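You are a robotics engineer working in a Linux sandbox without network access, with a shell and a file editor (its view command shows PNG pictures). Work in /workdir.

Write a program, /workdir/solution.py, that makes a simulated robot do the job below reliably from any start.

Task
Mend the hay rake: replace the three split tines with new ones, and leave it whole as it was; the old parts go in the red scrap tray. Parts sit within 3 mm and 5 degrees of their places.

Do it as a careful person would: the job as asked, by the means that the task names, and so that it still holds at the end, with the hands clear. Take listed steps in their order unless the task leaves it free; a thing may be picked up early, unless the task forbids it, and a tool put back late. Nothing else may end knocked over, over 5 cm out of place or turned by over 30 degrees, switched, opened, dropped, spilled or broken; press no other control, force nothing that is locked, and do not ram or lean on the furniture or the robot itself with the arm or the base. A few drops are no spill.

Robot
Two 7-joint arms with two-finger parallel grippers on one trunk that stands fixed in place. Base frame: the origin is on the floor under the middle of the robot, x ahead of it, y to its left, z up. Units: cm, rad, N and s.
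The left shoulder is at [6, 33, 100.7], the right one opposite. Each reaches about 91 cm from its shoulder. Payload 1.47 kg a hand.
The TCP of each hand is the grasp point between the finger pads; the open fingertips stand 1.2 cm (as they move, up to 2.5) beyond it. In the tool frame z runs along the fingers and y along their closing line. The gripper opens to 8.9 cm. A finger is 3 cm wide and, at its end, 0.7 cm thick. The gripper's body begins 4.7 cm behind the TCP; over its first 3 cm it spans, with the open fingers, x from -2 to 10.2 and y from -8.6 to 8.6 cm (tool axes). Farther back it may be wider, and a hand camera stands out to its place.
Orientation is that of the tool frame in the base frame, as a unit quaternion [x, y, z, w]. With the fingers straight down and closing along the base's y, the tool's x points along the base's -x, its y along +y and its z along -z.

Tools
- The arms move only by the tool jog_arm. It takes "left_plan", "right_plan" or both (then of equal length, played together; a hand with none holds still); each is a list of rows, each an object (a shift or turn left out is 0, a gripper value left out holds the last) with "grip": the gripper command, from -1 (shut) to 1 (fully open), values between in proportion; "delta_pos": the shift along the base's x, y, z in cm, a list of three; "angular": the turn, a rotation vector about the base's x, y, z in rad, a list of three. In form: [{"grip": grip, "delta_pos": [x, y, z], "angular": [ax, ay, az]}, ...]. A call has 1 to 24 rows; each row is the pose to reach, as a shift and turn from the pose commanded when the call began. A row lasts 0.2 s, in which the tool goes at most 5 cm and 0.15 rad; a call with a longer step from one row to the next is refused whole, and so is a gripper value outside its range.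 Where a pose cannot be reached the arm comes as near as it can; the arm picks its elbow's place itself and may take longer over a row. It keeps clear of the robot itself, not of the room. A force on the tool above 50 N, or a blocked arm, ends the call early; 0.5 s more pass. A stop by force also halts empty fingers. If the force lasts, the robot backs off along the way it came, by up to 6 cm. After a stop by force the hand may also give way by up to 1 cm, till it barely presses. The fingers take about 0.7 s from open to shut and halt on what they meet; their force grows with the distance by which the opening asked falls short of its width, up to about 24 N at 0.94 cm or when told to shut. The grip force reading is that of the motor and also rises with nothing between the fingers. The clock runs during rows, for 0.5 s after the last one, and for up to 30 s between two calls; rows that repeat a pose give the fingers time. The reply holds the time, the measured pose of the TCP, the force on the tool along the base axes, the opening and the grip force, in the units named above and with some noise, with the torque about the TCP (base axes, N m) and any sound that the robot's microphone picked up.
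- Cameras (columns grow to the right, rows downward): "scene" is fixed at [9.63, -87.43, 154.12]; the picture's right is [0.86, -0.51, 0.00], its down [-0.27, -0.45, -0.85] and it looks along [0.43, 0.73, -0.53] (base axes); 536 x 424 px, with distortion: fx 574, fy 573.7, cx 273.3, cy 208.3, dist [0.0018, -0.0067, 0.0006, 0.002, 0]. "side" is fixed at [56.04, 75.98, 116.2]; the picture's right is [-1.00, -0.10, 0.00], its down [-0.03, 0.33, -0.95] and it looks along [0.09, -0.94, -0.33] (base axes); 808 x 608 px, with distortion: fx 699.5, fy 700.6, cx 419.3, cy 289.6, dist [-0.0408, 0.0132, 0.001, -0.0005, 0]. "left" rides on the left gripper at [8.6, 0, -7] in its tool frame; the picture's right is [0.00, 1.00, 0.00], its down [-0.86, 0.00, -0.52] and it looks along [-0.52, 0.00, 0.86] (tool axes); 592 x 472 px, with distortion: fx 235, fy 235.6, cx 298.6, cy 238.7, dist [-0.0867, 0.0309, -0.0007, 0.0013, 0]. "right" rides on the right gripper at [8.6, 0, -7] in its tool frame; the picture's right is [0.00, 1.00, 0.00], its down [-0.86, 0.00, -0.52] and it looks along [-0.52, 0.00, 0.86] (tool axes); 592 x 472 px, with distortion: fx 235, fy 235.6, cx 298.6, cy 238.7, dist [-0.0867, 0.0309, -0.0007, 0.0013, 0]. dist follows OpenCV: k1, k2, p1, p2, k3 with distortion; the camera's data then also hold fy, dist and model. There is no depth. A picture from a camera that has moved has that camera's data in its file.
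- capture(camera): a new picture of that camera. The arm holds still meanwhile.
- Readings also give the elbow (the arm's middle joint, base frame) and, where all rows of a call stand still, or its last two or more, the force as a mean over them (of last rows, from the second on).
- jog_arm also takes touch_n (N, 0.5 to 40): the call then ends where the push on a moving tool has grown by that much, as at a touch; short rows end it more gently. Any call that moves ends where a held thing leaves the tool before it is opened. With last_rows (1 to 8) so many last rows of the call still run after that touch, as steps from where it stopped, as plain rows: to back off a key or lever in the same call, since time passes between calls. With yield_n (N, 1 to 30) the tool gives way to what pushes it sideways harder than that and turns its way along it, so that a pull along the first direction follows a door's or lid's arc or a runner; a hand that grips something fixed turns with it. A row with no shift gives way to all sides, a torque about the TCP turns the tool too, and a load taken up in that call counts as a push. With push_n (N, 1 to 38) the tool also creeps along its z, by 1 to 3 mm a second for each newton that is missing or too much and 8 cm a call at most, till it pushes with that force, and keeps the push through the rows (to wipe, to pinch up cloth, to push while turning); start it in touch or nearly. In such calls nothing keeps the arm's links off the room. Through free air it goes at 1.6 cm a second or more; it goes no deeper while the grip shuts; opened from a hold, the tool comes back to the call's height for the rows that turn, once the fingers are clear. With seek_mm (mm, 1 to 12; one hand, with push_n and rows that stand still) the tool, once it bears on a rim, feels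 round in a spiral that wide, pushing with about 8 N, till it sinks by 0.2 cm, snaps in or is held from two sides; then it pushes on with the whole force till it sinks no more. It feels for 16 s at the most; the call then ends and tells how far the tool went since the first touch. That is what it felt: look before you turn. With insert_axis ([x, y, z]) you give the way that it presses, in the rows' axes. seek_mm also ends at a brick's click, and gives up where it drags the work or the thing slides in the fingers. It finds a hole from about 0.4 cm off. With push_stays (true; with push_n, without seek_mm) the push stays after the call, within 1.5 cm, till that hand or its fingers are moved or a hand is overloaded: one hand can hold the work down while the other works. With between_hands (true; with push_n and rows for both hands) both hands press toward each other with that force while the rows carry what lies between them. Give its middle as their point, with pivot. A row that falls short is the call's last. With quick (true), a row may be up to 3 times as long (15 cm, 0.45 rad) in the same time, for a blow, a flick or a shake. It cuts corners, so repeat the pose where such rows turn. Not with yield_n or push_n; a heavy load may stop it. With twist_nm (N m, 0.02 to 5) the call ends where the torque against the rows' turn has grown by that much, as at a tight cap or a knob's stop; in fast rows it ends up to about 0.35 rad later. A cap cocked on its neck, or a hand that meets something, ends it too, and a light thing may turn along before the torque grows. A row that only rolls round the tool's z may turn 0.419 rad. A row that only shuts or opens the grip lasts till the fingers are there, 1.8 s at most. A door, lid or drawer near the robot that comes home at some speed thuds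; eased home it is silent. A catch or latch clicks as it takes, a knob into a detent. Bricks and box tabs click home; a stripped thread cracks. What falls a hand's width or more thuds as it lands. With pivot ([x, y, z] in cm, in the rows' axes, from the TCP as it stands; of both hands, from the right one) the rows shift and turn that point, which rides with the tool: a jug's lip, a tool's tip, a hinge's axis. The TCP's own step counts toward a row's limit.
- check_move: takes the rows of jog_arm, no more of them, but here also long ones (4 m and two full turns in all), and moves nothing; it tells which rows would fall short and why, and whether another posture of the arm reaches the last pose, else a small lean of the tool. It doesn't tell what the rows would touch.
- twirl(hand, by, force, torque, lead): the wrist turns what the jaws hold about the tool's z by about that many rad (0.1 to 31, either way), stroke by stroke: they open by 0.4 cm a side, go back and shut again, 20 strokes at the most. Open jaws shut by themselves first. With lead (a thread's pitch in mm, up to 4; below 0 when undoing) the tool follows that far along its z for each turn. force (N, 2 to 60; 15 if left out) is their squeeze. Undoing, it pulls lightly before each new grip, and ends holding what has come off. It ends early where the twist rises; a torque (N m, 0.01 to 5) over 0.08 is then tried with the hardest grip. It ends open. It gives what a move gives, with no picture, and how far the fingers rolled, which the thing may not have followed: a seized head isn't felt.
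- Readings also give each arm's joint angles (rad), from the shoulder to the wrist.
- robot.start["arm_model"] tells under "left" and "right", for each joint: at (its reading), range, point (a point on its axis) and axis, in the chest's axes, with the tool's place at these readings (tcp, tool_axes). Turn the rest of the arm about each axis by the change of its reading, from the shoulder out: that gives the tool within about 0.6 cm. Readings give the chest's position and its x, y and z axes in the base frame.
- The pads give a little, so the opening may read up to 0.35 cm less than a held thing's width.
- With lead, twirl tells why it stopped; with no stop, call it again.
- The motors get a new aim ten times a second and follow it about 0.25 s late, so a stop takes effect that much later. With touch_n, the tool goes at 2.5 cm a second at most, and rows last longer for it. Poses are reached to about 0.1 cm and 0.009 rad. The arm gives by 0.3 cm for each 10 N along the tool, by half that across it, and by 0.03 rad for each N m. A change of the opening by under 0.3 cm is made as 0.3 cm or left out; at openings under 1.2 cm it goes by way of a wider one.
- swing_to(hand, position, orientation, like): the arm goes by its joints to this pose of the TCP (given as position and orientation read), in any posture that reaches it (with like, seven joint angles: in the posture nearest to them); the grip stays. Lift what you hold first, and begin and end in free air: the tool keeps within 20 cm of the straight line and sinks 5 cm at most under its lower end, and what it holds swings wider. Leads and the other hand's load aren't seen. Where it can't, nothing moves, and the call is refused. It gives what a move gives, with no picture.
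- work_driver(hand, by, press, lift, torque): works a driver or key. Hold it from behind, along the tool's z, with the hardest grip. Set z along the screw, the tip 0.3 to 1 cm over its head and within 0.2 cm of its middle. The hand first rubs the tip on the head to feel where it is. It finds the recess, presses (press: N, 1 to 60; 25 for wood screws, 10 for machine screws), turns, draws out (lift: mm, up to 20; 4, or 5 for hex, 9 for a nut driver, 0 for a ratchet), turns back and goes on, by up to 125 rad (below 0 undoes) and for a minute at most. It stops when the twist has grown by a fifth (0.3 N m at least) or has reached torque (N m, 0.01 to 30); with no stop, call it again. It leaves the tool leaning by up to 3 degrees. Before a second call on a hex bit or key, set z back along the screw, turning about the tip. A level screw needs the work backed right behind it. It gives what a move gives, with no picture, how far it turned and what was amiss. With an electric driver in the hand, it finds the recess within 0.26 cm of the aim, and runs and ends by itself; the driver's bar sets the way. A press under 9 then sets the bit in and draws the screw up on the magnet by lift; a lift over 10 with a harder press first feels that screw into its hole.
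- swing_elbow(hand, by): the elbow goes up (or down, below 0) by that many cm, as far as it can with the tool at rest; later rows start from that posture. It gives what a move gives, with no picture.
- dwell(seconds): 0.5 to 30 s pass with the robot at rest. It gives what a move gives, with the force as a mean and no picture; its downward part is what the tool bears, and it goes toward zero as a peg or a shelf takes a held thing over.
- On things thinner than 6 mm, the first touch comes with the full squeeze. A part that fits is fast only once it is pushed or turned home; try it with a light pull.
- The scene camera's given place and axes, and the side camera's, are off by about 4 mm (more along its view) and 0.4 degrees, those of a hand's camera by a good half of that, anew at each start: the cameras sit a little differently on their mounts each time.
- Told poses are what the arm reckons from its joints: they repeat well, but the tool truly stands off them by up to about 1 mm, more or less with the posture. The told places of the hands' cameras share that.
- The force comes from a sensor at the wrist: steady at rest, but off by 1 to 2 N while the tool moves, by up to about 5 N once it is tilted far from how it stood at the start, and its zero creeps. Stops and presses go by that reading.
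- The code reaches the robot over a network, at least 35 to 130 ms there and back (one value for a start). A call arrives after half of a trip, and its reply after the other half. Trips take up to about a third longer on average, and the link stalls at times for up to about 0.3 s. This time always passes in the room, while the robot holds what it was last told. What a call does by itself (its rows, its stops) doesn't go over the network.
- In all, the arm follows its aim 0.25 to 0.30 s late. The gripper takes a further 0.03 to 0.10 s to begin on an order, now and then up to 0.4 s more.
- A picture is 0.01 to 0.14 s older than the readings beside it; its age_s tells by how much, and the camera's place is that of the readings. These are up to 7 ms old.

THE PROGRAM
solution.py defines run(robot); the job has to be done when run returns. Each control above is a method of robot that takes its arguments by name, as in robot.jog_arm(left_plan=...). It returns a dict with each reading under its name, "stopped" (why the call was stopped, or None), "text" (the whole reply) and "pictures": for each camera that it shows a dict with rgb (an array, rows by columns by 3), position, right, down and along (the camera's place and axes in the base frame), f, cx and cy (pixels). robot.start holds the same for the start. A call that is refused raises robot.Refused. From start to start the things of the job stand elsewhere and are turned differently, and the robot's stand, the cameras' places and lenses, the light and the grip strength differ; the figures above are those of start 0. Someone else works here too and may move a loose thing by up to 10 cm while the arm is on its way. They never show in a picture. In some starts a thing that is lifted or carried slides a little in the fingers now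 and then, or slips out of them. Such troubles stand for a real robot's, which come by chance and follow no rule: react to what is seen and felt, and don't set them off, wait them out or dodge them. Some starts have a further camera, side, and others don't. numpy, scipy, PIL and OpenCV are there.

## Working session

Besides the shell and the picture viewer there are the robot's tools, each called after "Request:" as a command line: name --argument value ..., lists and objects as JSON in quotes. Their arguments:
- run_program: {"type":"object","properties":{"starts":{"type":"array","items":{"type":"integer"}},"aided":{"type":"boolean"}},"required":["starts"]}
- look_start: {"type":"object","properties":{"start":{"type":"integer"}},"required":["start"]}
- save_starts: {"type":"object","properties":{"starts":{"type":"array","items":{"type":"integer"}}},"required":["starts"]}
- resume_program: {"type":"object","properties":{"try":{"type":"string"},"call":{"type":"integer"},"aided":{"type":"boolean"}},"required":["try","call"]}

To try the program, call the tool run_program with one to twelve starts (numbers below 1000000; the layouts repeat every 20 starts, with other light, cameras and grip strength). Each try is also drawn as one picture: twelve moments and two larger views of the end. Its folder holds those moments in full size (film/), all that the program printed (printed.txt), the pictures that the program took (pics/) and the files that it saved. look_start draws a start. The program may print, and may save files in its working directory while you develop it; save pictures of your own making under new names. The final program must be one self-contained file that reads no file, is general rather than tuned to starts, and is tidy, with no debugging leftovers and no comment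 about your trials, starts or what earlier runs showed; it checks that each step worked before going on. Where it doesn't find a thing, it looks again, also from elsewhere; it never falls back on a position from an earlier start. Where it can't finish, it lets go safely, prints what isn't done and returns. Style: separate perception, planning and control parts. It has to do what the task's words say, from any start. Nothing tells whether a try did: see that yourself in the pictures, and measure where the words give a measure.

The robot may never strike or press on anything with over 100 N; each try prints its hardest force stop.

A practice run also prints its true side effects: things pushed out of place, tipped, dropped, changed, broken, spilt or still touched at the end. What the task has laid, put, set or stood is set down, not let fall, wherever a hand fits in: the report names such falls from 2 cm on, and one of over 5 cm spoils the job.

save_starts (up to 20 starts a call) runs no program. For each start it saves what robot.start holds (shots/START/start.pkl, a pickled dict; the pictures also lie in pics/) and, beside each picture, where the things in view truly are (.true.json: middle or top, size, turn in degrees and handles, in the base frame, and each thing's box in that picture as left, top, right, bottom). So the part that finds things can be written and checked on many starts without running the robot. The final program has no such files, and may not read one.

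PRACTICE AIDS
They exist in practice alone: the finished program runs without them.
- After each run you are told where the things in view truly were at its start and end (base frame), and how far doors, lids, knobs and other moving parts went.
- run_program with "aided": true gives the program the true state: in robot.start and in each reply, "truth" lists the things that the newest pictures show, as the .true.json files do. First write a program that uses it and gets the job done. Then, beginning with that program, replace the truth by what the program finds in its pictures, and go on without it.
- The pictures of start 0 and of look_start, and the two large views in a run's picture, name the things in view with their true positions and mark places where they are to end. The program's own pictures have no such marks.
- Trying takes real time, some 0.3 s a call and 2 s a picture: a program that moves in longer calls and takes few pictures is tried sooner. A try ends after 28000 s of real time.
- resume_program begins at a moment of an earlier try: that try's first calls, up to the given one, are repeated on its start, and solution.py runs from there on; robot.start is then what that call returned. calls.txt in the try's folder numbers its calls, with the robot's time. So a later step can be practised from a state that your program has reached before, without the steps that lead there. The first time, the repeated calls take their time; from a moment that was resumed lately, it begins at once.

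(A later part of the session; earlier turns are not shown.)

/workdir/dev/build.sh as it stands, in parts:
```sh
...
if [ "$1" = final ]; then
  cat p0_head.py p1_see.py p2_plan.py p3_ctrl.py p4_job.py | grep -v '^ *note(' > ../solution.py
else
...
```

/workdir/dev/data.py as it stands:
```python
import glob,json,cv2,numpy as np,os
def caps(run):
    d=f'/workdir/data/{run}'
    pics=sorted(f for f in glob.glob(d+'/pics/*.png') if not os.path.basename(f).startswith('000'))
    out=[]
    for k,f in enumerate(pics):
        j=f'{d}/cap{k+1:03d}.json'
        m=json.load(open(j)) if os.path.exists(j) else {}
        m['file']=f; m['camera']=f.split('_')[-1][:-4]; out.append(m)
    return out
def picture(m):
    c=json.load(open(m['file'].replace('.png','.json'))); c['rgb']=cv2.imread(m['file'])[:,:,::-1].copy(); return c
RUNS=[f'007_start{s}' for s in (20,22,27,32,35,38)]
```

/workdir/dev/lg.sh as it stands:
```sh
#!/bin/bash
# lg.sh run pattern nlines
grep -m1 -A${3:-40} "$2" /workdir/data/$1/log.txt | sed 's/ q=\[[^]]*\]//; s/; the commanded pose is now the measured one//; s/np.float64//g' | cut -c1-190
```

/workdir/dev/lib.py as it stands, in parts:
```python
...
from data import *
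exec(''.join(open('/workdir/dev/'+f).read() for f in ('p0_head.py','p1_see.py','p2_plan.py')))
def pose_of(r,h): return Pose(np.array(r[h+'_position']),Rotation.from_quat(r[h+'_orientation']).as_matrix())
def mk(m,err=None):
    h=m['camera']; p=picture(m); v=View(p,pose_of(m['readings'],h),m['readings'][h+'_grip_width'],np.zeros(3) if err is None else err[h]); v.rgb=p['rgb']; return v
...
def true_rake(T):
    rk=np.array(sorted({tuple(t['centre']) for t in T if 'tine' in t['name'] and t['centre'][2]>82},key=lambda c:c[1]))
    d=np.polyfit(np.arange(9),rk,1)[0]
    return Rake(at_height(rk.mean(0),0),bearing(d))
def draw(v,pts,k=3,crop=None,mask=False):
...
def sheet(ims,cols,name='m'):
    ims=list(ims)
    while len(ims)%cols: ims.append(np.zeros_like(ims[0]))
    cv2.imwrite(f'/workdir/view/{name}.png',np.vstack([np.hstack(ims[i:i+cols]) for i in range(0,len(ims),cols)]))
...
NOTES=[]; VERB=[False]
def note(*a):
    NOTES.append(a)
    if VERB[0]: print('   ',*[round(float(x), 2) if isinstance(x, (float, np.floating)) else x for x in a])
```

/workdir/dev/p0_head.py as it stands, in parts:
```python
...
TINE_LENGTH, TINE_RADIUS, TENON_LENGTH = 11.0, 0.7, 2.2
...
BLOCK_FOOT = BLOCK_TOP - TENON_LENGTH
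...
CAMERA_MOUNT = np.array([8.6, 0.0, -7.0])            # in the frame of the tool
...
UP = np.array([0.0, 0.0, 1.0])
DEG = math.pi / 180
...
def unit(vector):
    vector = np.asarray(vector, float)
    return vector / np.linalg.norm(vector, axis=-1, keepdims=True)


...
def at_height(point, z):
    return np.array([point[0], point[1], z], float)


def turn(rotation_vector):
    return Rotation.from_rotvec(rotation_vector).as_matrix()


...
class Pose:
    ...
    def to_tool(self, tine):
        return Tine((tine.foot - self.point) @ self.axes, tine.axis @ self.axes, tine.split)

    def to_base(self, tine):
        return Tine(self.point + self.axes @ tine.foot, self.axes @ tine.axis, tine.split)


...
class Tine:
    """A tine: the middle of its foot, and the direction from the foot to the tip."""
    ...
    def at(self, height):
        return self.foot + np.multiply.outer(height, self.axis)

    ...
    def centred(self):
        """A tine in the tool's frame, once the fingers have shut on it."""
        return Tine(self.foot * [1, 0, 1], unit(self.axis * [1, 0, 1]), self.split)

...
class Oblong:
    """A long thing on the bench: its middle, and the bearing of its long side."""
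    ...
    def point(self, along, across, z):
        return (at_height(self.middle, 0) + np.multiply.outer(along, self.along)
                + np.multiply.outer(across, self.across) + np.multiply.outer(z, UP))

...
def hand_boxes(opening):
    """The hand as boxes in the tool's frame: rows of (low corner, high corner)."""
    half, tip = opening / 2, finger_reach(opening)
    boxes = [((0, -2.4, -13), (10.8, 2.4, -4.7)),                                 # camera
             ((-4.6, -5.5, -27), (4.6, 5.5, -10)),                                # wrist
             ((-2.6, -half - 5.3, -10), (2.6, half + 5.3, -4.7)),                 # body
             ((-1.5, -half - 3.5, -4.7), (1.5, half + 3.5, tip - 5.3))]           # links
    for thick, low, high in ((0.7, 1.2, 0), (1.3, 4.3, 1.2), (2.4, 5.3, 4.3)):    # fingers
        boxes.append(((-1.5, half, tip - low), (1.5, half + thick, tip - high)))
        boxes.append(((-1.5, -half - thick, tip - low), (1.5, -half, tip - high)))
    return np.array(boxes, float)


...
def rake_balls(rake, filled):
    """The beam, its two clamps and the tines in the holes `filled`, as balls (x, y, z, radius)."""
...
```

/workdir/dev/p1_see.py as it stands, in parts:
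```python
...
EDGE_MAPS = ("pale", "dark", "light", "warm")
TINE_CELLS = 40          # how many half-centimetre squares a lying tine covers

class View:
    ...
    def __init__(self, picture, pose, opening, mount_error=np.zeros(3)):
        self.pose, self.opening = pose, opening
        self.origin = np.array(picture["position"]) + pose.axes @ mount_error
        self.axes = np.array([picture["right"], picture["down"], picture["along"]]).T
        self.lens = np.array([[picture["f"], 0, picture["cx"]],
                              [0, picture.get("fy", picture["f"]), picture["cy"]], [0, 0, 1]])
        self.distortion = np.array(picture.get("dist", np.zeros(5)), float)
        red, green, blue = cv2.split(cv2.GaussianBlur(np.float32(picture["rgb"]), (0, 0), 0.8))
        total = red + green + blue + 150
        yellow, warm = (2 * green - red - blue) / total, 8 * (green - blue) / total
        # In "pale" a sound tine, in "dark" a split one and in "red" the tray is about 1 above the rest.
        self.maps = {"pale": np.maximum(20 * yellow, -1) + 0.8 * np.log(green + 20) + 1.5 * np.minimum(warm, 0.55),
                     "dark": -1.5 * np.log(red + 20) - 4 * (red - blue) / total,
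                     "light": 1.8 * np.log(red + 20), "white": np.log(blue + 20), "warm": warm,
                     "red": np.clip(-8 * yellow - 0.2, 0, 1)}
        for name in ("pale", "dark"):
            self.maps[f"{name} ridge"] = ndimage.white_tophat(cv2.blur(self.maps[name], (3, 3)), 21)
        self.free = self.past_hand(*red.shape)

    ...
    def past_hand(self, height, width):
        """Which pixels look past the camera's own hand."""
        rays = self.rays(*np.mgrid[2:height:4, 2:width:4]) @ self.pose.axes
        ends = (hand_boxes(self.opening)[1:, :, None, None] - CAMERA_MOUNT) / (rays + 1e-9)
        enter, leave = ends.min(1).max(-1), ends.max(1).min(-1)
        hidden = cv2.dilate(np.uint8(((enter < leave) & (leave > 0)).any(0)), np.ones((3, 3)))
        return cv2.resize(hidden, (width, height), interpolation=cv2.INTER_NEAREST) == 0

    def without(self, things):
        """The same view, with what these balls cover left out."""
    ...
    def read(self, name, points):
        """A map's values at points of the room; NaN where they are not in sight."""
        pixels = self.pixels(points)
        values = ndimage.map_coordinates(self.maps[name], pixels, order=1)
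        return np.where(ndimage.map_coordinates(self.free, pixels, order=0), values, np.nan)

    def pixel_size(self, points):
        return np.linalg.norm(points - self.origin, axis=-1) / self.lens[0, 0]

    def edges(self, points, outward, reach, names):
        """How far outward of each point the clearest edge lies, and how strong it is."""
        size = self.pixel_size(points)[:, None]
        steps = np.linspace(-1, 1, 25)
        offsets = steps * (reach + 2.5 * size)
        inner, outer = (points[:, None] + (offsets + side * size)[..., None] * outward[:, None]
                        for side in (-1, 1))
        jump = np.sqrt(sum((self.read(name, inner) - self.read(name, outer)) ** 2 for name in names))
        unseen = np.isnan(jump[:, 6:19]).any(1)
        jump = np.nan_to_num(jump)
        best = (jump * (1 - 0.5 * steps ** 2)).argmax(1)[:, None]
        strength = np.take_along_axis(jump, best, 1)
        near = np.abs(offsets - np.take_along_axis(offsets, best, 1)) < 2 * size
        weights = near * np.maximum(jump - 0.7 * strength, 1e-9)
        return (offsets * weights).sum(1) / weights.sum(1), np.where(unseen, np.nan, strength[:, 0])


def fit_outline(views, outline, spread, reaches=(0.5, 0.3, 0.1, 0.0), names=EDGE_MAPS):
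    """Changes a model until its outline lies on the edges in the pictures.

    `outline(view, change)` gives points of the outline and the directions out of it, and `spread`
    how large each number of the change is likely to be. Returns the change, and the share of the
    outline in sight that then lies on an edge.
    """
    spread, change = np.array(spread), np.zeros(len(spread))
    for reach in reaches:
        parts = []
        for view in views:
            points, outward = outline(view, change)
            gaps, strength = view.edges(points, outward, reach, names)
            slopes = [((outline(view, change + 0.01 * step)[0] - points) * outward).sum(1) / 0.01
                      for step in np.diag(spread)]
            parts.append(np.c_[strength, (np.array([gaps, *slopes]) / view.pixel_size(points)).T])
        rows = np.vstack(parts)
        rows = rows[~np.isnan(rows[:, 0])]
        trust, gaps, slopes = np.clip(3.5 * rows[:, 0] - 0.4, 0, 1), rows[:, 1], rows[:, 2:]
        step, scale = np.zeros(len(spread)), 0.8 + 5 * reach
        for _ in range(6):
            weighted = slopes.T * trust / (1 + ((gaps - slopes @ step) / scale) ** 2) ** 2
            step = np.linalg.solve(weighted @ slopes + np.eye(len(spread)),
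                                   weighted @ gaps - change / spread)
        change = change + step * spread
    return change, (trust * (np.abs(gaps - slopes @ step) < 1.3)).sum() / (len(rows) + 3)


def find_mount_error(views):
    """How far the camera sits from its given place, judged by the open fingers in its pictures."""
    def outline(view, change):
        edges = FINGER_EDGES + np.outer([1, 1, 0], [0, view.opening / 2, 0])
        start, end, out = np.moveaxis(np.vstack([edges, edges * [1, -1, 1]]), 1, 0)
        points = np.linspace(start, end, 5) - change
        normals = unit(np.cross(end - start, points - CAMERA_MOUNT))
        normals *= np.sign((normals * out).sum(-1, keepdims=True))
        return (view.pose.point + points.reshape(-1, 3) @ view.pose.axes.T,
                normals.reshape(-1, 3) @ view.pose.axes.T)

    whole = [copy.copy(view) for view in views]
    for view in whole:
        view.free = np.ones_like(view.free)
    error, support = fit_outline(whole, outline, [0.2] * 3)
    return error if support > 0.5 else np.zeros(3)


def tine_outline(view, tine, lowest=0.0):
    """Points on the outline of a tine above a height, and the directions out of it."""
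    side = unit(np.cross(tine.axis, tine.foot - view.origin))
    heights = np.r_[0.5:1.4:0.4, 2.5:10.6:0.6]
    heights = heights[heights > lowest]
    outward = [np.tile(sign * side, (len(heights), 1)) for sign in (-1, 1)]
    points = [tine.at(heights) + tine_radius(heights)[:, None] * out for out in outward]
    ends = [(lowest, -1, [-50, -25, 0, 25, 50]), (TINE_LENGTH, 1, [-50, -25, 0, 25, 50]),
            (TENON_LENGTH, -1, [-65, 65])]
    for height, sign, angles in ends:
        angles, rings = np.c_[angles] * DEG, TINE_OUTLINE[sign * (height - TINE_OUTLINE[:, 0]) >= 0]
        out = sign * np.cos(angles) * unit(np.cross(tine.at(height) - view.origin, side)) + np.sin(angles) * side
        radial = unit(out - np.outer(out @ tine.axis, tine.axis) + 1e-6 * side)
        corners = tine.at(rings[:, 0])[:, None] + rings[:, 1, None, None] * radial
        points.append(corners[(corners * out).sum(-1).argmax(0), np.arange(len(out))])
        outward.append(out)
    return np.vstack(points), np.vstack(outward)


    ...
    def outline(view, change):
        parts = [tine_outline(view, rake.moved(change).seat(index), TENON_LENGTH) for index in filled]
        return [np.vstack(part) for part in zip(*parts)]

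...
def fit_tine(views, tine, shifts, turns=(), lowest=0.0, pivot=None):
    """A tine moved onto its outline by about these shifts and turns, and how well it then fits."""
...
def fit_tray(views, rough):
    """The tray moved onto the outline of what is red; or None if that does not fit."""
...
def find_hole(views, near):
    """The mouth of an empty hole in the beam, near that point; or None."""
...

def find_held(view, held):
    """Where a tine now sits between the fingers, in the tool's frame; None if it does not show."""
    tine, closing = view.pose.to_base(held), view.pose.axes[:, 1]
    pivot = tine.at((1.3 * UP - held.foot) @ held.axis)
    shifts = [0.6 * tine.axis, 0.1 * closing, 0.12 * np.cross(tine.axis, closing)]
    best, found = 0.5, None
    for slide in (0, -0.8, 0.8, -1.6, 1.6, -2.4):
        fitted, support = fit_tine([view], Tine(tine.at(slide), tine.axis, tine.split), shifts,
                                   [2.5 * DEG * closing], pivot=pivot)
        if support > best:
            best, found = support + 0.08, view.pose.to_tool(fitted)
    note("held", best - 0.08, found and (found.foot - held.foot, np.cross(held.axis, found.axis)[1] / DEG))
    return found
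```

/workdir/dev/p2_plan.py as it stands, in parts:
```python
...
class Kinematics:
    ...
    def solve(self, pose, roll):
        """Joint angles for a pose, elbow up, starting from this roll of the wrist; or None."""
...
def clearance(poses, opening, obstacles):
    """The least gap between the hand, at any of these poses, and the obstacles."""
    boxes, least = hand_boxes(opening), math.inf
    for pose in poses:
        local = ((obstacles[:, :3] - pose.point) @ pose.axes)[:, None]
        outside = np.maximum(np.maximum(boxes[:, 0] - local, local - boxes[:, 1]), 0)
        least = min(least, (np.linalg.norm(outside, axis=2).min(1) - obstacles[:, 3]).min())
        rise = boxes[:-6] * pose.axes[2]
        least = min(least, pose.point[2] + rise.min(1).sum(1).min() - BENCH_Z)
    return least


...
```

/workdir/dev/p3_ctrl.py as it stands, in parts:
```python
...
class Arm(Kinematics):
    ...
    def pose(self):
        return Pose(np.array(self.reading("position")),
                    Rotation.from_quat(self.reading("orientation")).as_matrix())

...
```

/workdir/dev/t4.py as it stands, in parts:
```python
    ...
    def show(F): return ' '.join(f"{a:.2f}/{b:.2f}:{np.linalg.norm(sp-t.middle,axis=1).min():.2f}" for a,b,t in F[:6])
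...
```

```bash
cd /workdir && dev/lg.sh 009_start46 "STEP ('take_spare', 3" 48 | grep -v '^spare' ; cd dev; cat > t9.py <<'E'
from lib import *
C=caps('009_start46'); ims=[]
for k in (33,34,35):
    v=mk(C[k-1]); ims.append(draw(v,[],k=2,crop=(v.pose.point+v.pose.axes[:,2]*4,400,600)))
    print([t for t in C[k-1]['truth'] if 'tine' in t['name'] and np.linalg.norm(t['centre']-v.pose.point)<6])
sheet(ims,3)
E
python t9.py
```

```text
STEP ('take_spare', 3)
plan get a new tine 0.79
   #147 jog l t=216.9 p=[48.51, 22.9, 95.49] F=[-0.3, 0.3, -0.4] w=3.4 g=0.1  
   #149 jog l t=220.4 p=[59.47, 31.0, 96.52] F=[-0.5, 0.1, -0.1] w=3.4 g=0.0  
   #150 cap left 31 
   #151 jog l t=223.8 p=[59.54, 30.85, 90.3] F=[-0.2, 0.2, -0.6] w=3.4 g=0.1  
   #152 cap left 32 
   #153 jog l t=228.1 p=[59.41, 31.0, 82.4] F=[-0.1, 0.1, -0.1] w=3.4 g=0.0  
   #154 jog l t=229.6 p=[59.41, 31.0, 82.42] F=[0.0, 0.0, 0.0] w=1.36 g=27.3  
   #155 jog l t=231.8 p=[59.41, 30.99, 86.41] F=[-0.4, 0.2, -0.4] w=1.24 g=26.6  
   #156 cap left 33 INHAND [-0.02  0.01  4.71] tilt 0
held 0.72 (array([ 0.16, -0.07,  2.02]), (0.9886366887796341))
STEP ('insert', 3)
plan reach the hole 0.02
   #158 jog l t=236.8 p=[49.6, 0.53, 95.65] F=[-0.4, -0.1, -0.2] w=1.16 g=26.6  
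   #159 cap left 34 INHAND [ 0.02 -0.02  5.25] tilt 1
held 0.85 (array([0.4 , 0.04, 0.  ]), (2.5296257786643213))
   #160 jog l t=237.9 p=[49.56, 0.44, 92.18] F=[-0.2, -0.2, 0.1] w=1.16 g=26.3  
   #161 cap left 35 INHAND [ 0.06 -0.04  5.19] tilt 3
hole 0.95 0.92 [ 0.04 -0.01  2.2 ]
   #162 jog l t=239.3 p=[49.55, 0.46, 92.18] F=[-0.2, 0.2, -0.3] w=1.16 g=27.2  
   #163 jog l t=240.8 p=[49.65, 0.45, 89.86] F=[0.2, 0.0, 1.6] w=1.16 g=27.0  
   #164 jog l t=241.6 p=[49.64, 0.52, 89.88] F=[-0.1, -0.5, 3.1] w=1.16 g=27.1  
   #165 jog l t=242.5 p=[49.69, 0.52, 89.88] F=[-1.0, 0.7, 6.9] w=1.16 g=27.0  
   #166 jog l t=243.3 p=[49.66, 0.52, 89.88] F=[-0.4, 0.8, 7.4] w=1.16 g=27.0  
   #167 jog l t=244.7 p=[49.59, 0.51, 89.87] F=[-0.7, 0.2, 0.6] w=1.16 g=27.0 stopped in row 4 (left hand): the force on the tool changed by as much as was asked; the commanded pose now lies
proud 3.21
   #168 jog l t=245.9 p=[49.5, 0.53, 89.85] F=[-0.3, 0.3, -0.2] w=1.16 g=27.7  
   #169 jog l t=246.7 p=[49.51, 0.53, 89.86] F=[-0.3, 0.2, -0.3] w=1.16 g=26.9  
   #170 jog l t=247.5 p=[50.02, 0.56, 89.88] F=[-0.9, 0.4, 2.3] w=1.16 g=27.0  
   #171 jog l t=248.3 p=[50.0, 0.53, 89.88] F=[-0.4, 1.2, 3.6] w=1.16 g=26.8  
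   #172 jog l t=249.2 p=[50.0, 0.5, 89.88] F=[-0.4, 1.4, 4.7] w=1.16 g=26.8  
   #173 jog l t=250.0 p=[50.04, 0.48, 89.88] F=[-0.8, 1.2, 7.8] w=1.16 g=26.9  
   #174 jog l t=251.3 p=[49.97, 0.46, 89.87] F=[-0.6, 0.4, 0.4] w=1.16 g=26.9 stopped in row 4 (left hand): the force on the tool changed by as much as was asked; the commanded pose now lies
proud 3.21
   #175 jog l t=252.5 p=[49.87, 0.47, 89.87] F=[-0.4, 0.1, -0.3] w=1.16 g=27.2  
   #176 jog l t=253.3 p=[49.88, 0.47, 89.87] F=[-0.3, -0.1, -0.3] w=1.16 g=27.2  
   #177 jog l t=254.1 p=[49.28, 0.5, 89.85] F=[-0.1, -0.5, 1.8] w=1.16 g=26.6  
   #178 jog l t=254.9 p=[49.3, 0.49, 89.85] F=[-0.6, 0.2, 4.1] w=1.16 g=26.2  
   #179 jog l t=255.7 p=[49.26, 0.53, 89.85] F=[-0.3, 0.9, 5.1] w=1.16 g=27.2  
[{'name': 'ash tine', 'centre': [59.4, 31.0, 81.7], 'size': [1.4, 1.4, 11.0], 'yaw': -49.0, 'tilt': 0, 'foot_top_z': [76.2, 87.2]}]
[{'name': 'ash tine', 'centre': [49.7, 0.5, 90.4], 'size': [1.4, 1.4, 11.0], 'yaw': -133.0, 'tilt': 1, 'foot_top_z': [84.9, 95.9]}]
[{'name': 'ash tine', 'centre': [49.8, 0.4, 87.0], 'size': [1.4, 1.4, 11.0], 'yaw': -133.0, 'tilt': 3, 'foot_top_z': [81.4, 92.5]}]
```

View /workdir/view/m.png

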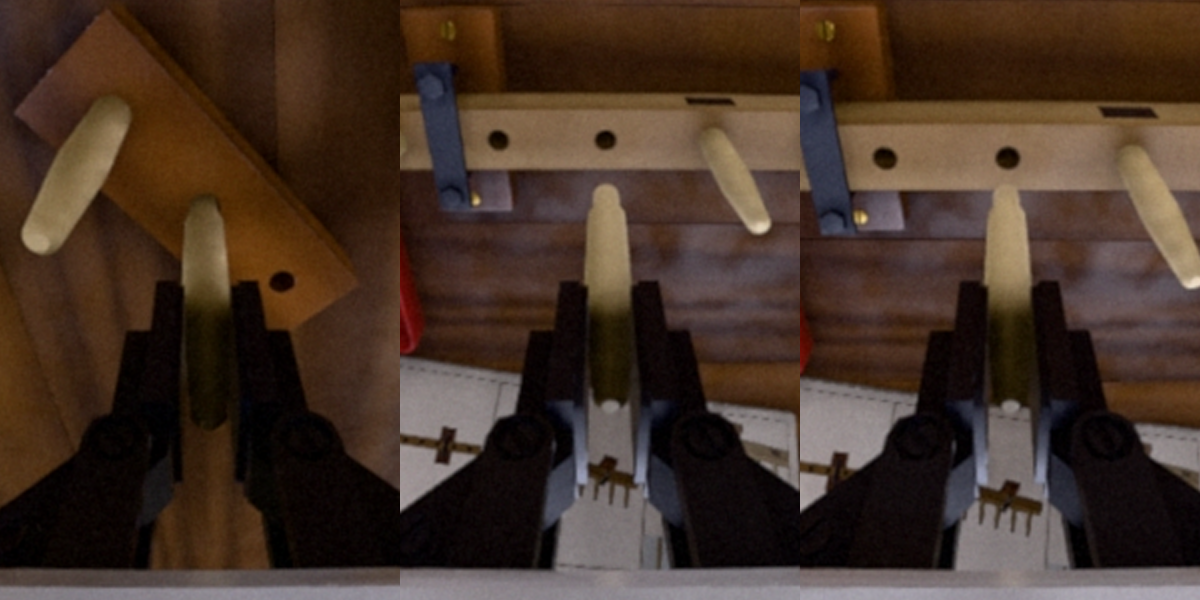

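```bash
nproc; cd /workdir/dev && cat >> data.py <<'E'
def steps(run):
    """cap number -> (step name, args, nth capture within step)"""
    out={}; cur=('survey',''); n=0
    for l in open(f'/workdir/data/{run}/log.txt'):
        if l.startswith('STEP') and "'" in l: cur=(l.split("'")[1],l.split("'")[2].strip(',) \n')); n=0
        elif ' cap ' in l and l.lstrip().startswith('#'): out[int(l.split()[3])]=(*cur,n); n+=1
    return out
def allruns(*pre): return sorted(os.path.basename(d) for p in pre for d in glob.glob(f'/workdir/data/{p}_*'))
E
cat > ev.py <<'E'
from lib import *
from multiprocessing import Pool
cv2.setNumThreads(1)
def one(run):
    C=caps(run); S=steps(run); R={k:[] for k in 'mount spare hole held tray'.split()}
    err={}
    for m in C:
        if m['camera'] not in err: err[m['camera']]=find_mount_error([mk(m)])
    T0=[t for m in C[:6] for t in m['truth']]; rake=true_rake(T0)
    for k,m in enumerate(C):
        name,arg,n=S[k+1]
        if name not in('take_spare','insert','discard'): continue
        v=mk(m,err); P=v.pose
        if name=='take_spare' and 3<v.opening<4:
            t=min((t for t in m['truth'] if t['name']=='ash tine' and t['centre'][2]<81),key=lambda t:np.linalg.norm(t['centre'][:2]-P.point[:2]))
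            tr=Tine(at_height(t['centre'],BLOCK_FOOT),UP); f,s=fit_tine([v],Tine(tr.foot+[.15,-.15,0],UP),0.5*np.eye(3)[:2],lowest=TENON_LENGTH)
            R['spare'].append((s,*((f.foot-tr.foot)@P.axes)[:2]))
        if name=='insert':
            seat=rake.seat(int(arg)); h=find_hole([v],seat.foot)
            R['hole'].append((NOTES[-1][2],*((NOTES[-1][3]*[1,1,0])@P.axes)[:2]))
        if 0.5<v.opening<1.7 and (name,n) in(('take_spare',2),('insert',0),('discard',0)):
            t=min((t for t in m['truth'] if t['name'].endswith(' tine')),key=lambda t:np.linalg.norm(t['centre']-P.point))
            c=(t['centre']-P.point)@P.axes; split=name=='discard'
            ax=unit([-1,0,-1]) if split else UP@P.axes
            tr=Tine(c-5.5*ax,ax,split)
            for sl in (0,1.2,3):
                f=find_held(v,Tine(tr.at(sl),ax,split).centred())
                R['held'].append((NOTES[-1][1],*(f.foot-tr.foot if f else (9,9,9)),sl,split,k+1))
        if name=='discard':
            t=[t for t in m['truth'] if 'top' in t]
            if t:
                tr=Oblong(at_height(t[0]['top'],0),t[0]['yaw']*DEG); f=fit_tray([v.without(rake_balls(rake,[0,1,4,5,6,8]))],tr)
                R['tray'].append((NOTES[-1][1],*NOTES[-1][2][:2]))
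    return err,R
if __name__=='__main__':
    runs=allruns(*(sys.argv[1:] or ['009']))
    out=Pool(4).map(one,runs)
    for key in 'spare hole tray'.split():
        A=np.array([r for e,R in out for r in R[key]])
        print(key,len(A),'support min/5%/med',np.percentile(A[:,0],[0,5,50]),'mean',A[:,1:].mean(0),'rms',np.sqrt((A[:,1:]**2).mean(0)).round(3).tolist(),'max',np.abs(A[:,1:]).max(0))
    H=np.array([(*r,i) for i,(e,R) in enumerate(out) for r in R['held']])
    for split in (0,1):
        for sl in (0,1.2,3):
            A=H[(H[:,4]==sl)&(H[:,5]==split)]; bad=np.abs(A[:,1:4]).max(1)>0.5; G=A[~bad]
            if len(G): print('held',split,sl,len(A),'bad',bad.sum(),[(runs[int(a[7])][9:],int(a[6])) for a in A[bad][:4]],'sup',np.percentile(G[:,0],[0,50]),'mean',G[:,1:4].mean(0),'rms',np.sqrt((G[:,1:4]**2).mean(0)))
E
export OMP_NUM_THREADS=1 OPENBLAS_NUM_THREADS=1; time python ev.py
```

```text
2
spare 82 support min/5%/med [0.67 0.72 0.93] mean [ 0.03 -0.01] rms [0.083, 0.07] max [0.2  0.17]
hole 68 support min/5%/med [0.52 0.57 0.86] mean [ 0.05 -0.03] rms [0.088, 0.061] max [0.24 0.13]
tray 114 support min/5%/med [0.29 0.42 0.69] mean [-0.05  0.13] rms [0.197, 0.178] max [0.55 0.42]
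held 0 0 65 bad 2 [('46', 34), ('46', 36)] sup [0.72 0.83] mean [ 0.03 -0.02  0.04] rms [0.07 0.05 0.12]
held 0 1.2 65 bad 4 [('46', 33), ('46', 34), ('46', 36), ('49', 45)] sup [0.67 0.83] mean [ 0.18 -0.02 -0.24] rms [0.19 0.05 0.28]
held 0 3 65 bad 11 [('46', 33), ('46', 34), ('46', 36), ('47', 27)] sup [0.6  0.81] mean [ 0.17 -0.02 -0.3 ] rms [0.21 0.05 0.32]
held 1 0 39 bad 1 [('50', 22)] sup [0.58 0.8 ] mean [ 0.11 -0.02  0.03] rms [0.12 0.05 0.06]
held 1 1.2 39 bad 1 [('50', 22)] sup [0.58 0.78] mean [ 0.1  -0.02  0.02] rms [0.11 0.05 0.07]
held 1 3 39 bad 12 [('42', 10), ('42', 22), ('43', 10), ('43', 16)] sup [0.53 0.62] mean [-0.21 -0.02 -0.27] rms [0.27 0.05 0.31]
real	0m22.666s
user	0m42.496s
sys	0m0.834s
```

```bash
cd /workdir/dev && cp p1_see.py /tmp/p1_old.py && cat > ed.py <<'E'
def sub(f,a,b):
    s=open(f).read(); assert s.count(a)==1,(f,a,s.count(a)); open(f,'w').write(s.replace(a,b))
def between(f,a,b,new):
    s=open(f).read(); i=s.index(a); j=s.index(b,i) if b else len(s); open(f,'w').write(s[:i]+new+s[j:])
H,S,P,C,J='p0_head.py','p1_see.py','p2_plan.py','p3_ctrl.py','p4_job.py'
E
python - <<'E'
from ed import *
between(S,'def fit_outline(','def find_mount_error','''def fit_outline(views, outline, spread, reaches=(0.5, 0.3, 0.1, 0.0), names=EDGE_MAPS):
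    """Changes a model until its outline lies on the edges in the pictures.

    `outline(view, change)` gives points of the outline and the directions out of it, and `spread`
    how large each number of the change is likely to be. Blur may swell or shrink the whole outline
    a little; that is fitted too. Returns the change, and the share of the outline in sight that
    then lies on an edge.
    """
    spread, change = np.array(spread), np.zeros(len(spread))
    for reach in reaches:
        parts = []
        for view in views:
            points, outward = outline(view, change)
            gaps, strength = view.edges(points, outward, reach, names)
            slopes = [((outline(view, change + 0.01 * step)[0] - points) * outward).sum(1) / 0.01
                      for step in np.diag(spread)]
            parts.append(np.c_[strength, (np.array([gaps, *slopes]) / view.pixel_size(points)).T,
                               np.full(len(gaps), SWELLING)])
        rows = np.vstack(parts)
        rows = rows[~np.isnan(rows[:, 0])]
        trust, gaps, slopes = np.clip(3.5 * rows[:, 0] - 0.4, 0, 1), rows[:, 1], rows[:, 2:]
        step, scale = np.zeros(len(spread) + 1), 0.8 + 5 * reach
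        for _ in range(6):
            weighted = slopes.T * trust / (1 + ((gaps - slopes @ step) / scale) ** 2) ** 2
            step = np.linalg.solve(weighted @ slopes + np.eye(len(step)),
                                   weighted @ gaps - np.r_[change / spread, 0])
        change = change + step[:-1] * spread
    SW.append(step[-1]*SWELLING)
    return change, (trust * (np.abs(gaps - slopes @ step) < 1.3)).sum() / (len(rows) + 3)


''')
sub(S,'TINE_CELLS = 40 ','SW=[]\nSWELLING = 0.5           # by about how many pixels blur moves an edge\nTINE_CELLS = 40 ')
E
sed -i 's/Pool(4)/Pool(2)/' ev.py
sed -i "s/@P.axes)\[:2\]))/@P.axes)[:2],SW[-1]))/; s/\*NOTES\[-1\]\[2\]\[:2\]))/*NOTES[-1][2][:2],SW[-1]))/" ev.py
export OMP_NUM_THREADS=1 OPENBLAS_NUM_THREADS=1; python ev.py
python - <<'E'
from ed import *
sub(S,'''        jump = np.sqrt(sum((self.read(name, inner) - self.read(name, outer)) ** 2 for name in names))
        unseen = np.isnan(jump[:, 6:19]).any(1)
        jump = np.nan_to_num(jump)
''','''        jump, plain = (np.sqrt(sum((self.read(name, inner) - self.read(name, outer)) ** 2 for name in maps))
                       for maps in (names, "RGB"))
        unseen = np.isnan(jump[:, 6:19]).any(1)
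        jump = np.nan_to_num(jump)
''')
sub(S,'''        near = np.abs(offsets - np.take_along_axis(offsets, best, 1)) < 2 * size
        weights = near * np.maximum(jump - 0.7 * strength, 1e-9)
''','''        near = np.abs(offsets - np.take_along_axis(offsets, best, 1)) < 2.5 * size
        plain = near * np.nan_to_num(plain)
        weights = near * np.maximum(plain - 0.7 * plain.max(1, keepdims=True), 1e-9)
''')
sub(S,'''"red": np.clip(-8 * yellow - 0.2, 0, 1)}''','''"red": np.clip(-8 * yellow - 0.2, 0, 1), "R": red, "G": green, "B": blue}''')
E
echo linear; python ev.py
```

```text
spare 82 support min/5%/med [0.79 0.93 0.93] mean [ 0.02 -0.01  0.33] rms [0.073, 0.06, 0.385] max [0.18 0.15 0.67]
hole 68 support min/5%/med [0.86 0.86 0.86] mean [ 0.04 -0.03 -0.46] rms [0.07, 0.061, 0.491] max [0.2  0.14 0.81]
tray 114 support min/5%/med [0.58 0.67 0.9 ] mean [-0.05  0.09  0.72] rms [0.132, 0.135, 0.868] max [0.37 0.4  1.48]
held 0 0 65 bad 1 [('46', 36)] sup [0.72 0.83] mean [ 0.02 -0.02  0.01] rms [0.08 0.05 0.12]
held 0 1.2 65 bad 7 [('46', 34), ('46', 36), ('47', 39), ('49', 33)] sup [0.72 0.83] mean [ 0.16 -0.02 -0.24] rms [0.18 0.05 0.3 ]
held 0 3 65 bad 7 [('42', 39), ('46', 34), ('46', 36), ('47', 39)] sup [0.6  0.81] mean [ 0.11 -0.02 -0.27] rms [0.17 0.06 0.3 ]
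held 1 0 39 bad 1 [('50', 22)] sup [0.58 0.78] mean [ 0.1  -0.02  0.03] rms [0.11 0.05 0.06]
held 1 1.2 39 bad 2 [('42', 22), ('50', 22)] sup [0.6  0.79] mean [ 0.1  -0.02  0.02] rms [0.11 0.05 0.07]
held 1 3 39 bad 10 [('42', 10), ('42', 22), ('43', 16), ('50', 10)] sup [0.51 0.61] mean [-0.27 -0.01 -0.33] rms [0.32 0.04 0.35]
linear
spare 82 support min/5%/med [0.77 0.84 0.93] mean [ 0.03 -0.02  0.13] rms [0.073, 0.061, 0.19] max [0.2  0.17 0.35]
hole 68 support min/5%/med [0.86 0.86 0.86] mean [ 0.04 -0.03 -0.07] rms [0.065, 0.061, 0.135] max [0.19 0.14 0.3 ]
tray 114 support min/5%/med [0.57 0.7  0.89] mean [-0.02  0.06 -0.19] rms [0.103, 0.102, 0.41] max [0.28 0.31 1.19]
held 0 0 65 bad 1 [('46', 36)] sup [0.68 0.83] mean [ 0.02 -0.02  0.  ] rms [0.07 0.05 0.1 ]
held 0 1.2 65 bad 7 [('42', 28), ('46', 34), ('46', 36), ('49', 40)] sup [0.67 0.82] mean [ 0.16 -0.02 -0.25] rms [0.18 0.06 0.32]
held 0 3 65 bad 13 [('42', 28), ('42', 33), ('42', 34), ('43', 34)] sup [0.6 0.8] mean [ 0.1  -0.02 -0.23] rms [0.16 0.05 0.27]
held 1 0 39 bad 0 [] sup [0.71 0.8 ] mean [ 0.09 -0.02 -0.01] rms [0.1  0.06 0.04]
held 1 1.2 39 bad 0 [] sup [0.7 0.8] mean [ 0.08 -0.02 -0.  ] rms [0.09 0.06 0.06]
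held 1 3 39 bad 6 [('42', 10), ('43', 16), ('50', 22), ('53', 16)] sup [0.51 0.64] mean [-0.26 -0.02 -0.32] rms [0.27 0.05 0.33]
```

```bash
cd /workdir/dev && cat > t9.py <<'E'
from lib import *
ims=[]
for run,k in (('009_start42',28),('009_start46',34),('009_start49',40),('009_start0',34),('009_start42',10),('008_start1',53)):
    m=caps(run)[k-1]; S=steps(run)
    if run in('009_start0','008_start1'):
        k=[j for j in S if S[j][0]=='insert' and S[j][2]==0 and 0.5<caps(run)[j-1]['readings']['left_grip_width']<1.7][1]; m=caps(run)[k-1]
    v=mk(m); P=v.pose
    t=min((t for t in m['truth'] if t['name'].endswith(' tine')),key=lambda t:np.linalg.norm(t['centre']-P.point))
    ax=P.axes@unit([-1,0,-1]) if S[k][0]=='discard' else UP
    tr=Tine(t['centre']-5.5*ax,ax)
    im=draw(v,[tine_outline(v,tr)[0]],k=2,mask=True); ims.append(im[:,480:720])
sheet(ims,6)
E
python t9.py
```

```text
(no output)
```

View /workdir/view/m.png

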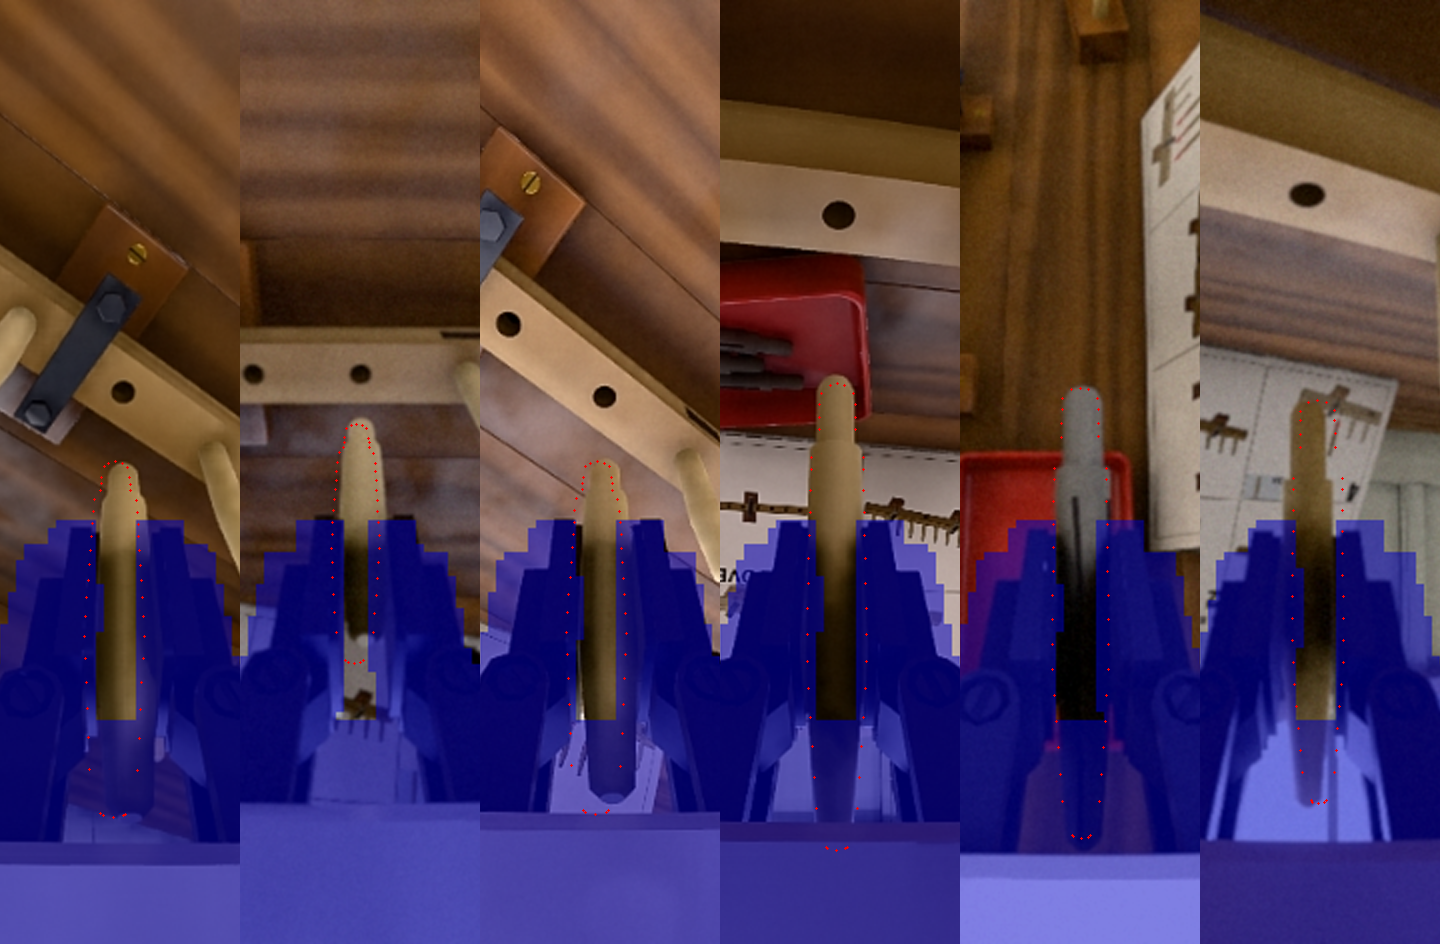

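```bash
cd /workdir/dev && python - <<'E'
from ed import *
between(H,'''             ((-2.6, -half - 5.3, -10)''','''        boxes.append(((-1.5, half''','''             ((-2.6, -half - 5.3, -10), (2.6, half + 5.3, -4.7))]                 # body
    for thick, low, high in ((0.7, 1.2, 0), (1.3, 4.3, 1.2), (2.4, 5.3, 4.3), (3.5, tip + 4.7, 5.3)):
''')
sub(P,'''        rise = boxes[:-6] * pose.axes[2]
''','''        rise = boxes[boxes[:, 1, 2] < -2.5] * pose.axes[2]       # the fingers may touch the bench
''')
sub(S,'''[(lowest, -1, [-50, -25, 0, 25, 50]), (TINE_LENGTH, 1, [-50, -25, 0, 25, 50]),
            (TENON_LENGTH, -1, [-65, 65])]''','''[(lowest, -1, range(-54, 55, 18)), (TINE_LENGTH, 1, range(-54, 55, 18)), (TENON_LENGTH, -1, [-65, 65])]''')
sub(S,'SWELLING = 0.5 ','SWELLING = 0.4 ')
between(S,'def find_held(',None,'''def find_held(view, held):
    """Where a tine now sits between the fingers, in the tool's frame; None if it does not show.

    It is looked for where it was first, then slid along its axis and swung round the closing line.
    """
    tine, closing = view.pose.to_base(held), view.pose.axes[:, 1]
    height = (1.3 * UP - held.foot) @ held.axis
    pivot, best, found = tine.at(height), 0.5, None
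    for swing in np.array([0, 7, -7, 15, -15, 25, -25]) * DEG:
        axis = turn(swing * closing) @ tine.axis
        aside = np.cross(axis, closing)
        for slide in np.arange(-2, 7) * 0.7:
            fitted, support = fit_tine([view], Tine(pivot - (height + slide) * axis, axis, tine.split),
                                       [0.4 * axis, 0.1 * closing, 0.15 * aside],
                                       [2.5 * DEG * closing, 0.7 * DEG * aside], pivot=pivot)
            score = support - 0.01 * abs(slide) - 0.3 * abs(swing)
            if score > best:
                best, found = score, view.pose.to_tool(fitted)
        if best > 0.72:
            break
    note("held", best, found and (found.foot - held.foot, np.cross(held.axis, found.axis)[1] / DEG))
    return found

''')
E
export OMP_NUM_THREADS=1 OPENBLAS_NUM_THREADS=1; time python ev.py
```

```text
spare 82 support min/5%/med [0.77 0.83 0.94] mean [ 0.03 -0.02  0.12] rms [0.071, 0.06, 0.172] max [0.18 0.16 0.33]
hole 68 support min/5%/med [0.86 0.86 0.86] mean [ 0.04 -0.03 -0.06] rms [0.064, 0.06, 0.122] max [0.19 0.14 0.27]
tray 114 support min/5%/med [0.54 0.65 0.89] mean [-0.02  0.06 -0.17] rms [0.103, 0.102, 0.35] max [0.28 0.29 1.  ]
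held 0 0 65 bad 1 [('53', 67)] sup [0.71 0.85] mean [ 0.05 -0.02 -0.06] rms [0.15 0.06 0.21]
held 0 1.2 65 bad 6 [('45', 28), ('45', 34), ('46', 36), ('47', 33)] sup [0.7  0.84] mean [ 0.07 -0.02 -0.09] rms [0.15 0.06 0.2 ]
held 0 3 65 bad 7 [('39', 33), ('39', 54), ('42', 39), ('43', 33)] sup [0.72 0.83] mean [ 0.04 -0.02 -0.04] rms [0.17 0.06 0.22]
held 1 0 39 bad 4 [('39', 16), ('47', 22), ('49', 10), ('49', 16)] sup [0.73 0.83] mean [ 0.1  -0.03 -0.01] rms [0.1  0.06 0.05]
held 1 1.2 39 bad 4 [('39', 28), ('47', 22), ('49', 10), ('49', 16)] sup [0.73 0.82] mean [ 0.1  -0.03 -0.02] rms [0.11 0.06 0.09]
held 1 3 39 bad 7 [('39', 10), ('39', 16), ('39', 28), ('47', 22)] sup [0.7  0.81] mean [ 0.1  -0.03 -0.03] rms [0.11 0.06 0.07]
real	0m41.764s
user	1m15.698s
sys	0m0.520s
```

```bash
cd /workdir/dev && cat > t9.py <<'E'
from lib import *
ims=[]
for run,k,sl in (('009_start45',28,1.2),('009_start53',67,0),('009_start47',33,1.2),('009_start39',16,0),('009_start49',10,0),('009_start42',39,3)):
    C=caps(run); m=C[k-1]; S=steps(run); err={}
    for mm in C:
        if mm['camera'] not in err: err[mm['camera']]=find_mount_error([mk(mm)])
    v=mk(m,err); P=v.pose
    t=min((t for t in m['truth'] if t['name'].endswith(' tine')),key=lambda t:np.linalg.norm(t['centre']-P.point))
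    ax=P.axes@unit([-1,0,-1]) if S[k][0]=='discard' else UP
    tr=Tine(t['centre']-5.5*ax,ax); h=P.to_tool(tr)
    f=find_held(v,Tine(h.at(sl),h.axis).centred()); print(run,k,err[m['camera']],NOTES[-1],f.foot-h.foot)
    im=draw(v,[tine_outline(v,tr)[0],tine_outline(v,P.to_base(f))[0]],k=2,mask=False); im=np.uint8(255*(im/255)**0.6); ims.append(im[340:,480:720])
sheet(ims,6)
E
python t9.py
```

```text
009_start45 28 [-0.15 -0.07  0.29] ('held', np.float64(0.85), (array([0.37, 0.02, 0.55]), np.float64(2.7346964567716974))) [ 0.38 -0.05 -0.65]
009_start53 67 [ 0.11 -0.19 -0.01] ('held', np.float64(0.7082222222222222), (array([ 0.42, -0.02, -0.8 ]), np.float64(3.299361184060513))) [ 0.42  0.01 -0.8 ]
009_start47 33 [-0.03  0.31 -0.23] ('held', np.float64(0.7575757575757576), (array([0.39, 0.01, 0.64]), np.float64(2.6336214190616514))) [ 0.39 -0.03 -0.56]
009_start39 16 [-0.02 -0.1  -0.33] ('held', np.float64(0.7341258634858968), (array([-0.31,  0.01,  1.31]), np.float64(-9.130034984279872))) [-0.31 -0.03  1.31]
009_start49 10 [-0.07 -0.   -0.26] ('held', np.float64(0.7747301776373026), (array([-0.21,  0.  ,  0.7 ]), np.float64(-3.292662931702996))) [-0.21  0.05  0.7 ]
009_start42 39 [-0.17 -0.23  0.23] ('held', np.float64(0.8485652173913043), (array([ 0.28, -0.01,  2.49]), np.float64(1.897968879633485))) [ 0.27 -0.03 -0.51]
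```

View /workdir/view/m.png

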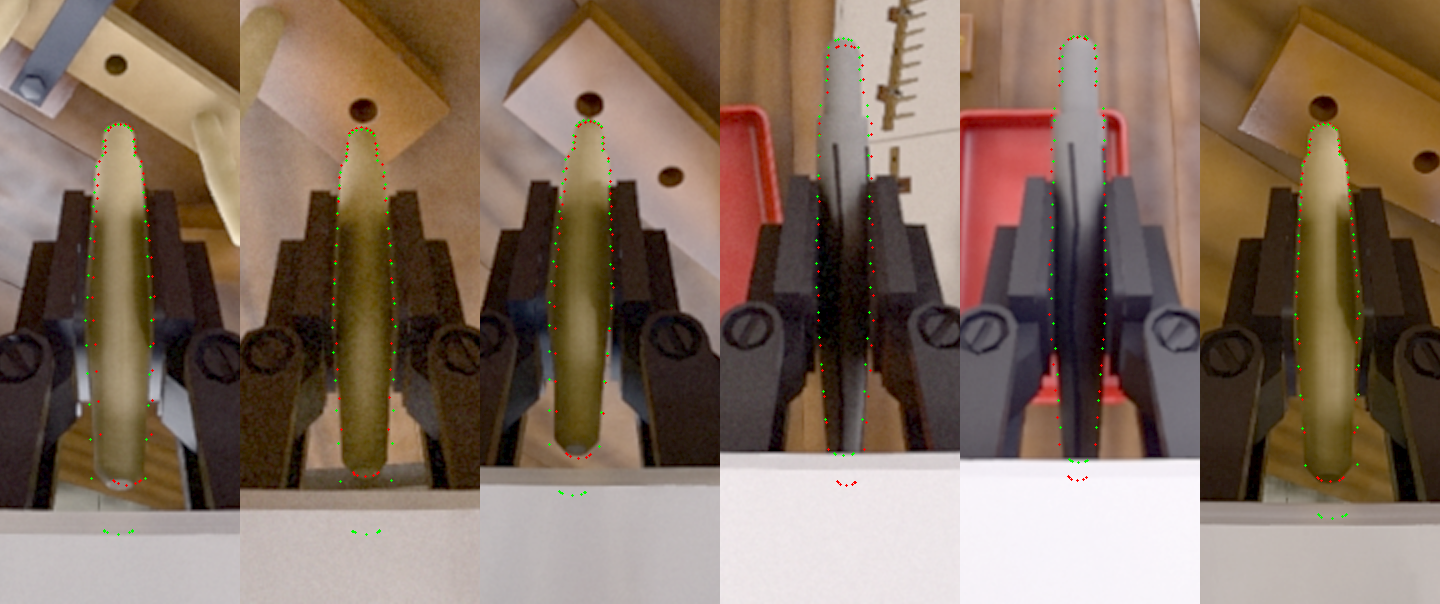

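```bash
cd /workdir/dev && python - <<'E'
from ed import *
sub(S,'''        ends = (hand_boxes(self.opening)[1:, :, None, None] - CAMERA_MOUNT) / (rays + 1e-9)''','''        mount = (self.origin - self.pose.point) @ self.pose.axes
        ends = (hand_boxes(self.opening)[1:, :, None, None] - mount) / (rays + 1e-9)''')
sub(H,'((-2.6, -half - 5.3, -10), (2.6, half + 5.3, -4.7))','((-2.6, -half - 5.3, -10), (2.6, half + 5.3, -4.6))')
between(S,'def find_held(',None,'''def find_held(view, held):
    """Where a tine now sits between the fingers, in the tool's frame; None if it does not show.

    Of the ways that fit the picture, a slide toward the foot is the likeliest and a swing the least.
    """
    tine, closing = view.pose.to_base(held), view.pose.axes[:, 1]
    height = (1.3 * UP - held.foot) @ held.axis
    pivot, best, found = tine.at(height), 0.45, None
    for swing in np.array([0, 4, -4, 9, -9, 16, -16, 25, -25]) * DEG:
        axis = turn(swing * closing) @ tine.axis
        aside = np.cross(axis, closing)
        for slide in np.arange(-1, 6) * 0.8:
            fitted, support = fit_tine([view], Tine(pivot - (height + slide) * axis, axis, tine.split),
                                       [0.5 * axis, 0.1 * closing, 0.07 * aside],
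                                       [(0.8 * DEG + abs(swing) / 6) * closing, 0.7 * DEG * aside], pivot=pivot)
            slid = (pivot - fitted.foot) @ fitted.axis - height
            score = support - max(0.01 * slid, -0.08 * slid) - 0.3 * np.linalg.norm(fitted.axis - tine.axis) ** 0.5
            if score > best:
                best, found = score, view.pose.to_tool(fitted)
        if best > 0.72:
            break
    note("held", best, found and (found.foot - held.foot, np.cross(held.axis, found.axis)[1] / DEG))
    return found

''')
sub('ev.py','''for sl in (0,1.2,3):
                f=find_held(v,Tine(tr.at(sl),ax,split).centred())''','''for sl in (0,1.2,3,-8,8):
                g=Tine(tr.at(sl),ax,split)
                if abs(sl)==8: a2=turn([0,sl*DEG,0])@ax; g=Tine(tr.at(6.3)-6.3*a2,a2,split)
                f=find_held(v,g.centred())''')
sub('ev.py','for sl in (0,1.2,3):\n            A=','for sl in (0,1.2,3,-8,8):\n            A=')
E
export OMP_NUM_THREADS=1 OPENBLAS_NUM_THREADS=1; time python ev.py
```

```text
spare 82 support min/5%/med [0.77 0.83 0.94] mean [ 0.03 -0.02  0.12] rms [0.071, 0.06, 0.172] max [0.18 0.16 0.33]
hole 68 support min/5%/med [0.86 0.86 0.86] mean [ 0.04 -0.03 -0.06] rms [0.064, 0.06, 0.122] max [0.19 0.14 0.27]
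tray 114 support min/5%/med [0.54 0.65 0.9 ] mean [-0.02  0.05 -0.16] rms [0.104, 0.101, 0.343] max [0.28 0.29 0.98]
held 0 0 65 bad 1 [('46', 36)] sup [0.64 0.83] mean [-0.01 -0.02  0.07] rms [0.08 0.06 0.14]
held 0 1.2 65 bad 1 [('46', 36)] sup [0.66 0.82] mean [ 0.01 -0.02  0.02] rms [0.06 0.06 0.13]
held 0 3 65 bad 1 [('46', 36)] sup [0.65 0.8 ] mean [-0.   -0.02  0.03] rms [0.07 0.06 0.14]
held 0 -8 65 bad 16 [('0', 37), ('0', 38), ('0', 43), ('0', 44)] sup [0.58 0.73] mean [-0.12 -0.03  0.14] rms [0.17 0.06 0.21]
held 0 8 65 bad 22 [('0', 37), ('0', 38), ('0', 43), ('0', 44)] sup [0.57 0.7 ] mean [ 0.03 -0.02 -0.06] rms [0.22 0.06 0.26]
held 1 0 39 bad 0 [] sup [0.67 0.81] mean [ 0.07 -0.02  0.07] rms [0.08 0.06 0.08]
held 1 1.2 39 bad 0 [] sup [0.67 0.8 ] mean [ 0.07 -0.03  0.06] rms [0.08 0.06 0.07]
held 1 3 39 bad 0 [] sup [0.65 0.78] mean [ 0.07 -0.02  0.05] rms [0.09 0.06 0.09]
held 1 -8 39 bad 36 [('0', 10), ('0', 16), ('0', 28), ('0', 30)] sup [0.67 0.73] mean [ 0.11 -0.06  0.09] rms [0.11 0.08 0.1 ]
held 1 8 39 bad 35 [('0', 10), ('0', 16), ('0', 28), ('0', 30)] sup [0.66 0.7 ] mean [ 0.24 -0.   -0.3 ] rms [0.25 0.01 0.36]
real	2m6.995s
user	3m14.908s
sys	0m0.679s
```

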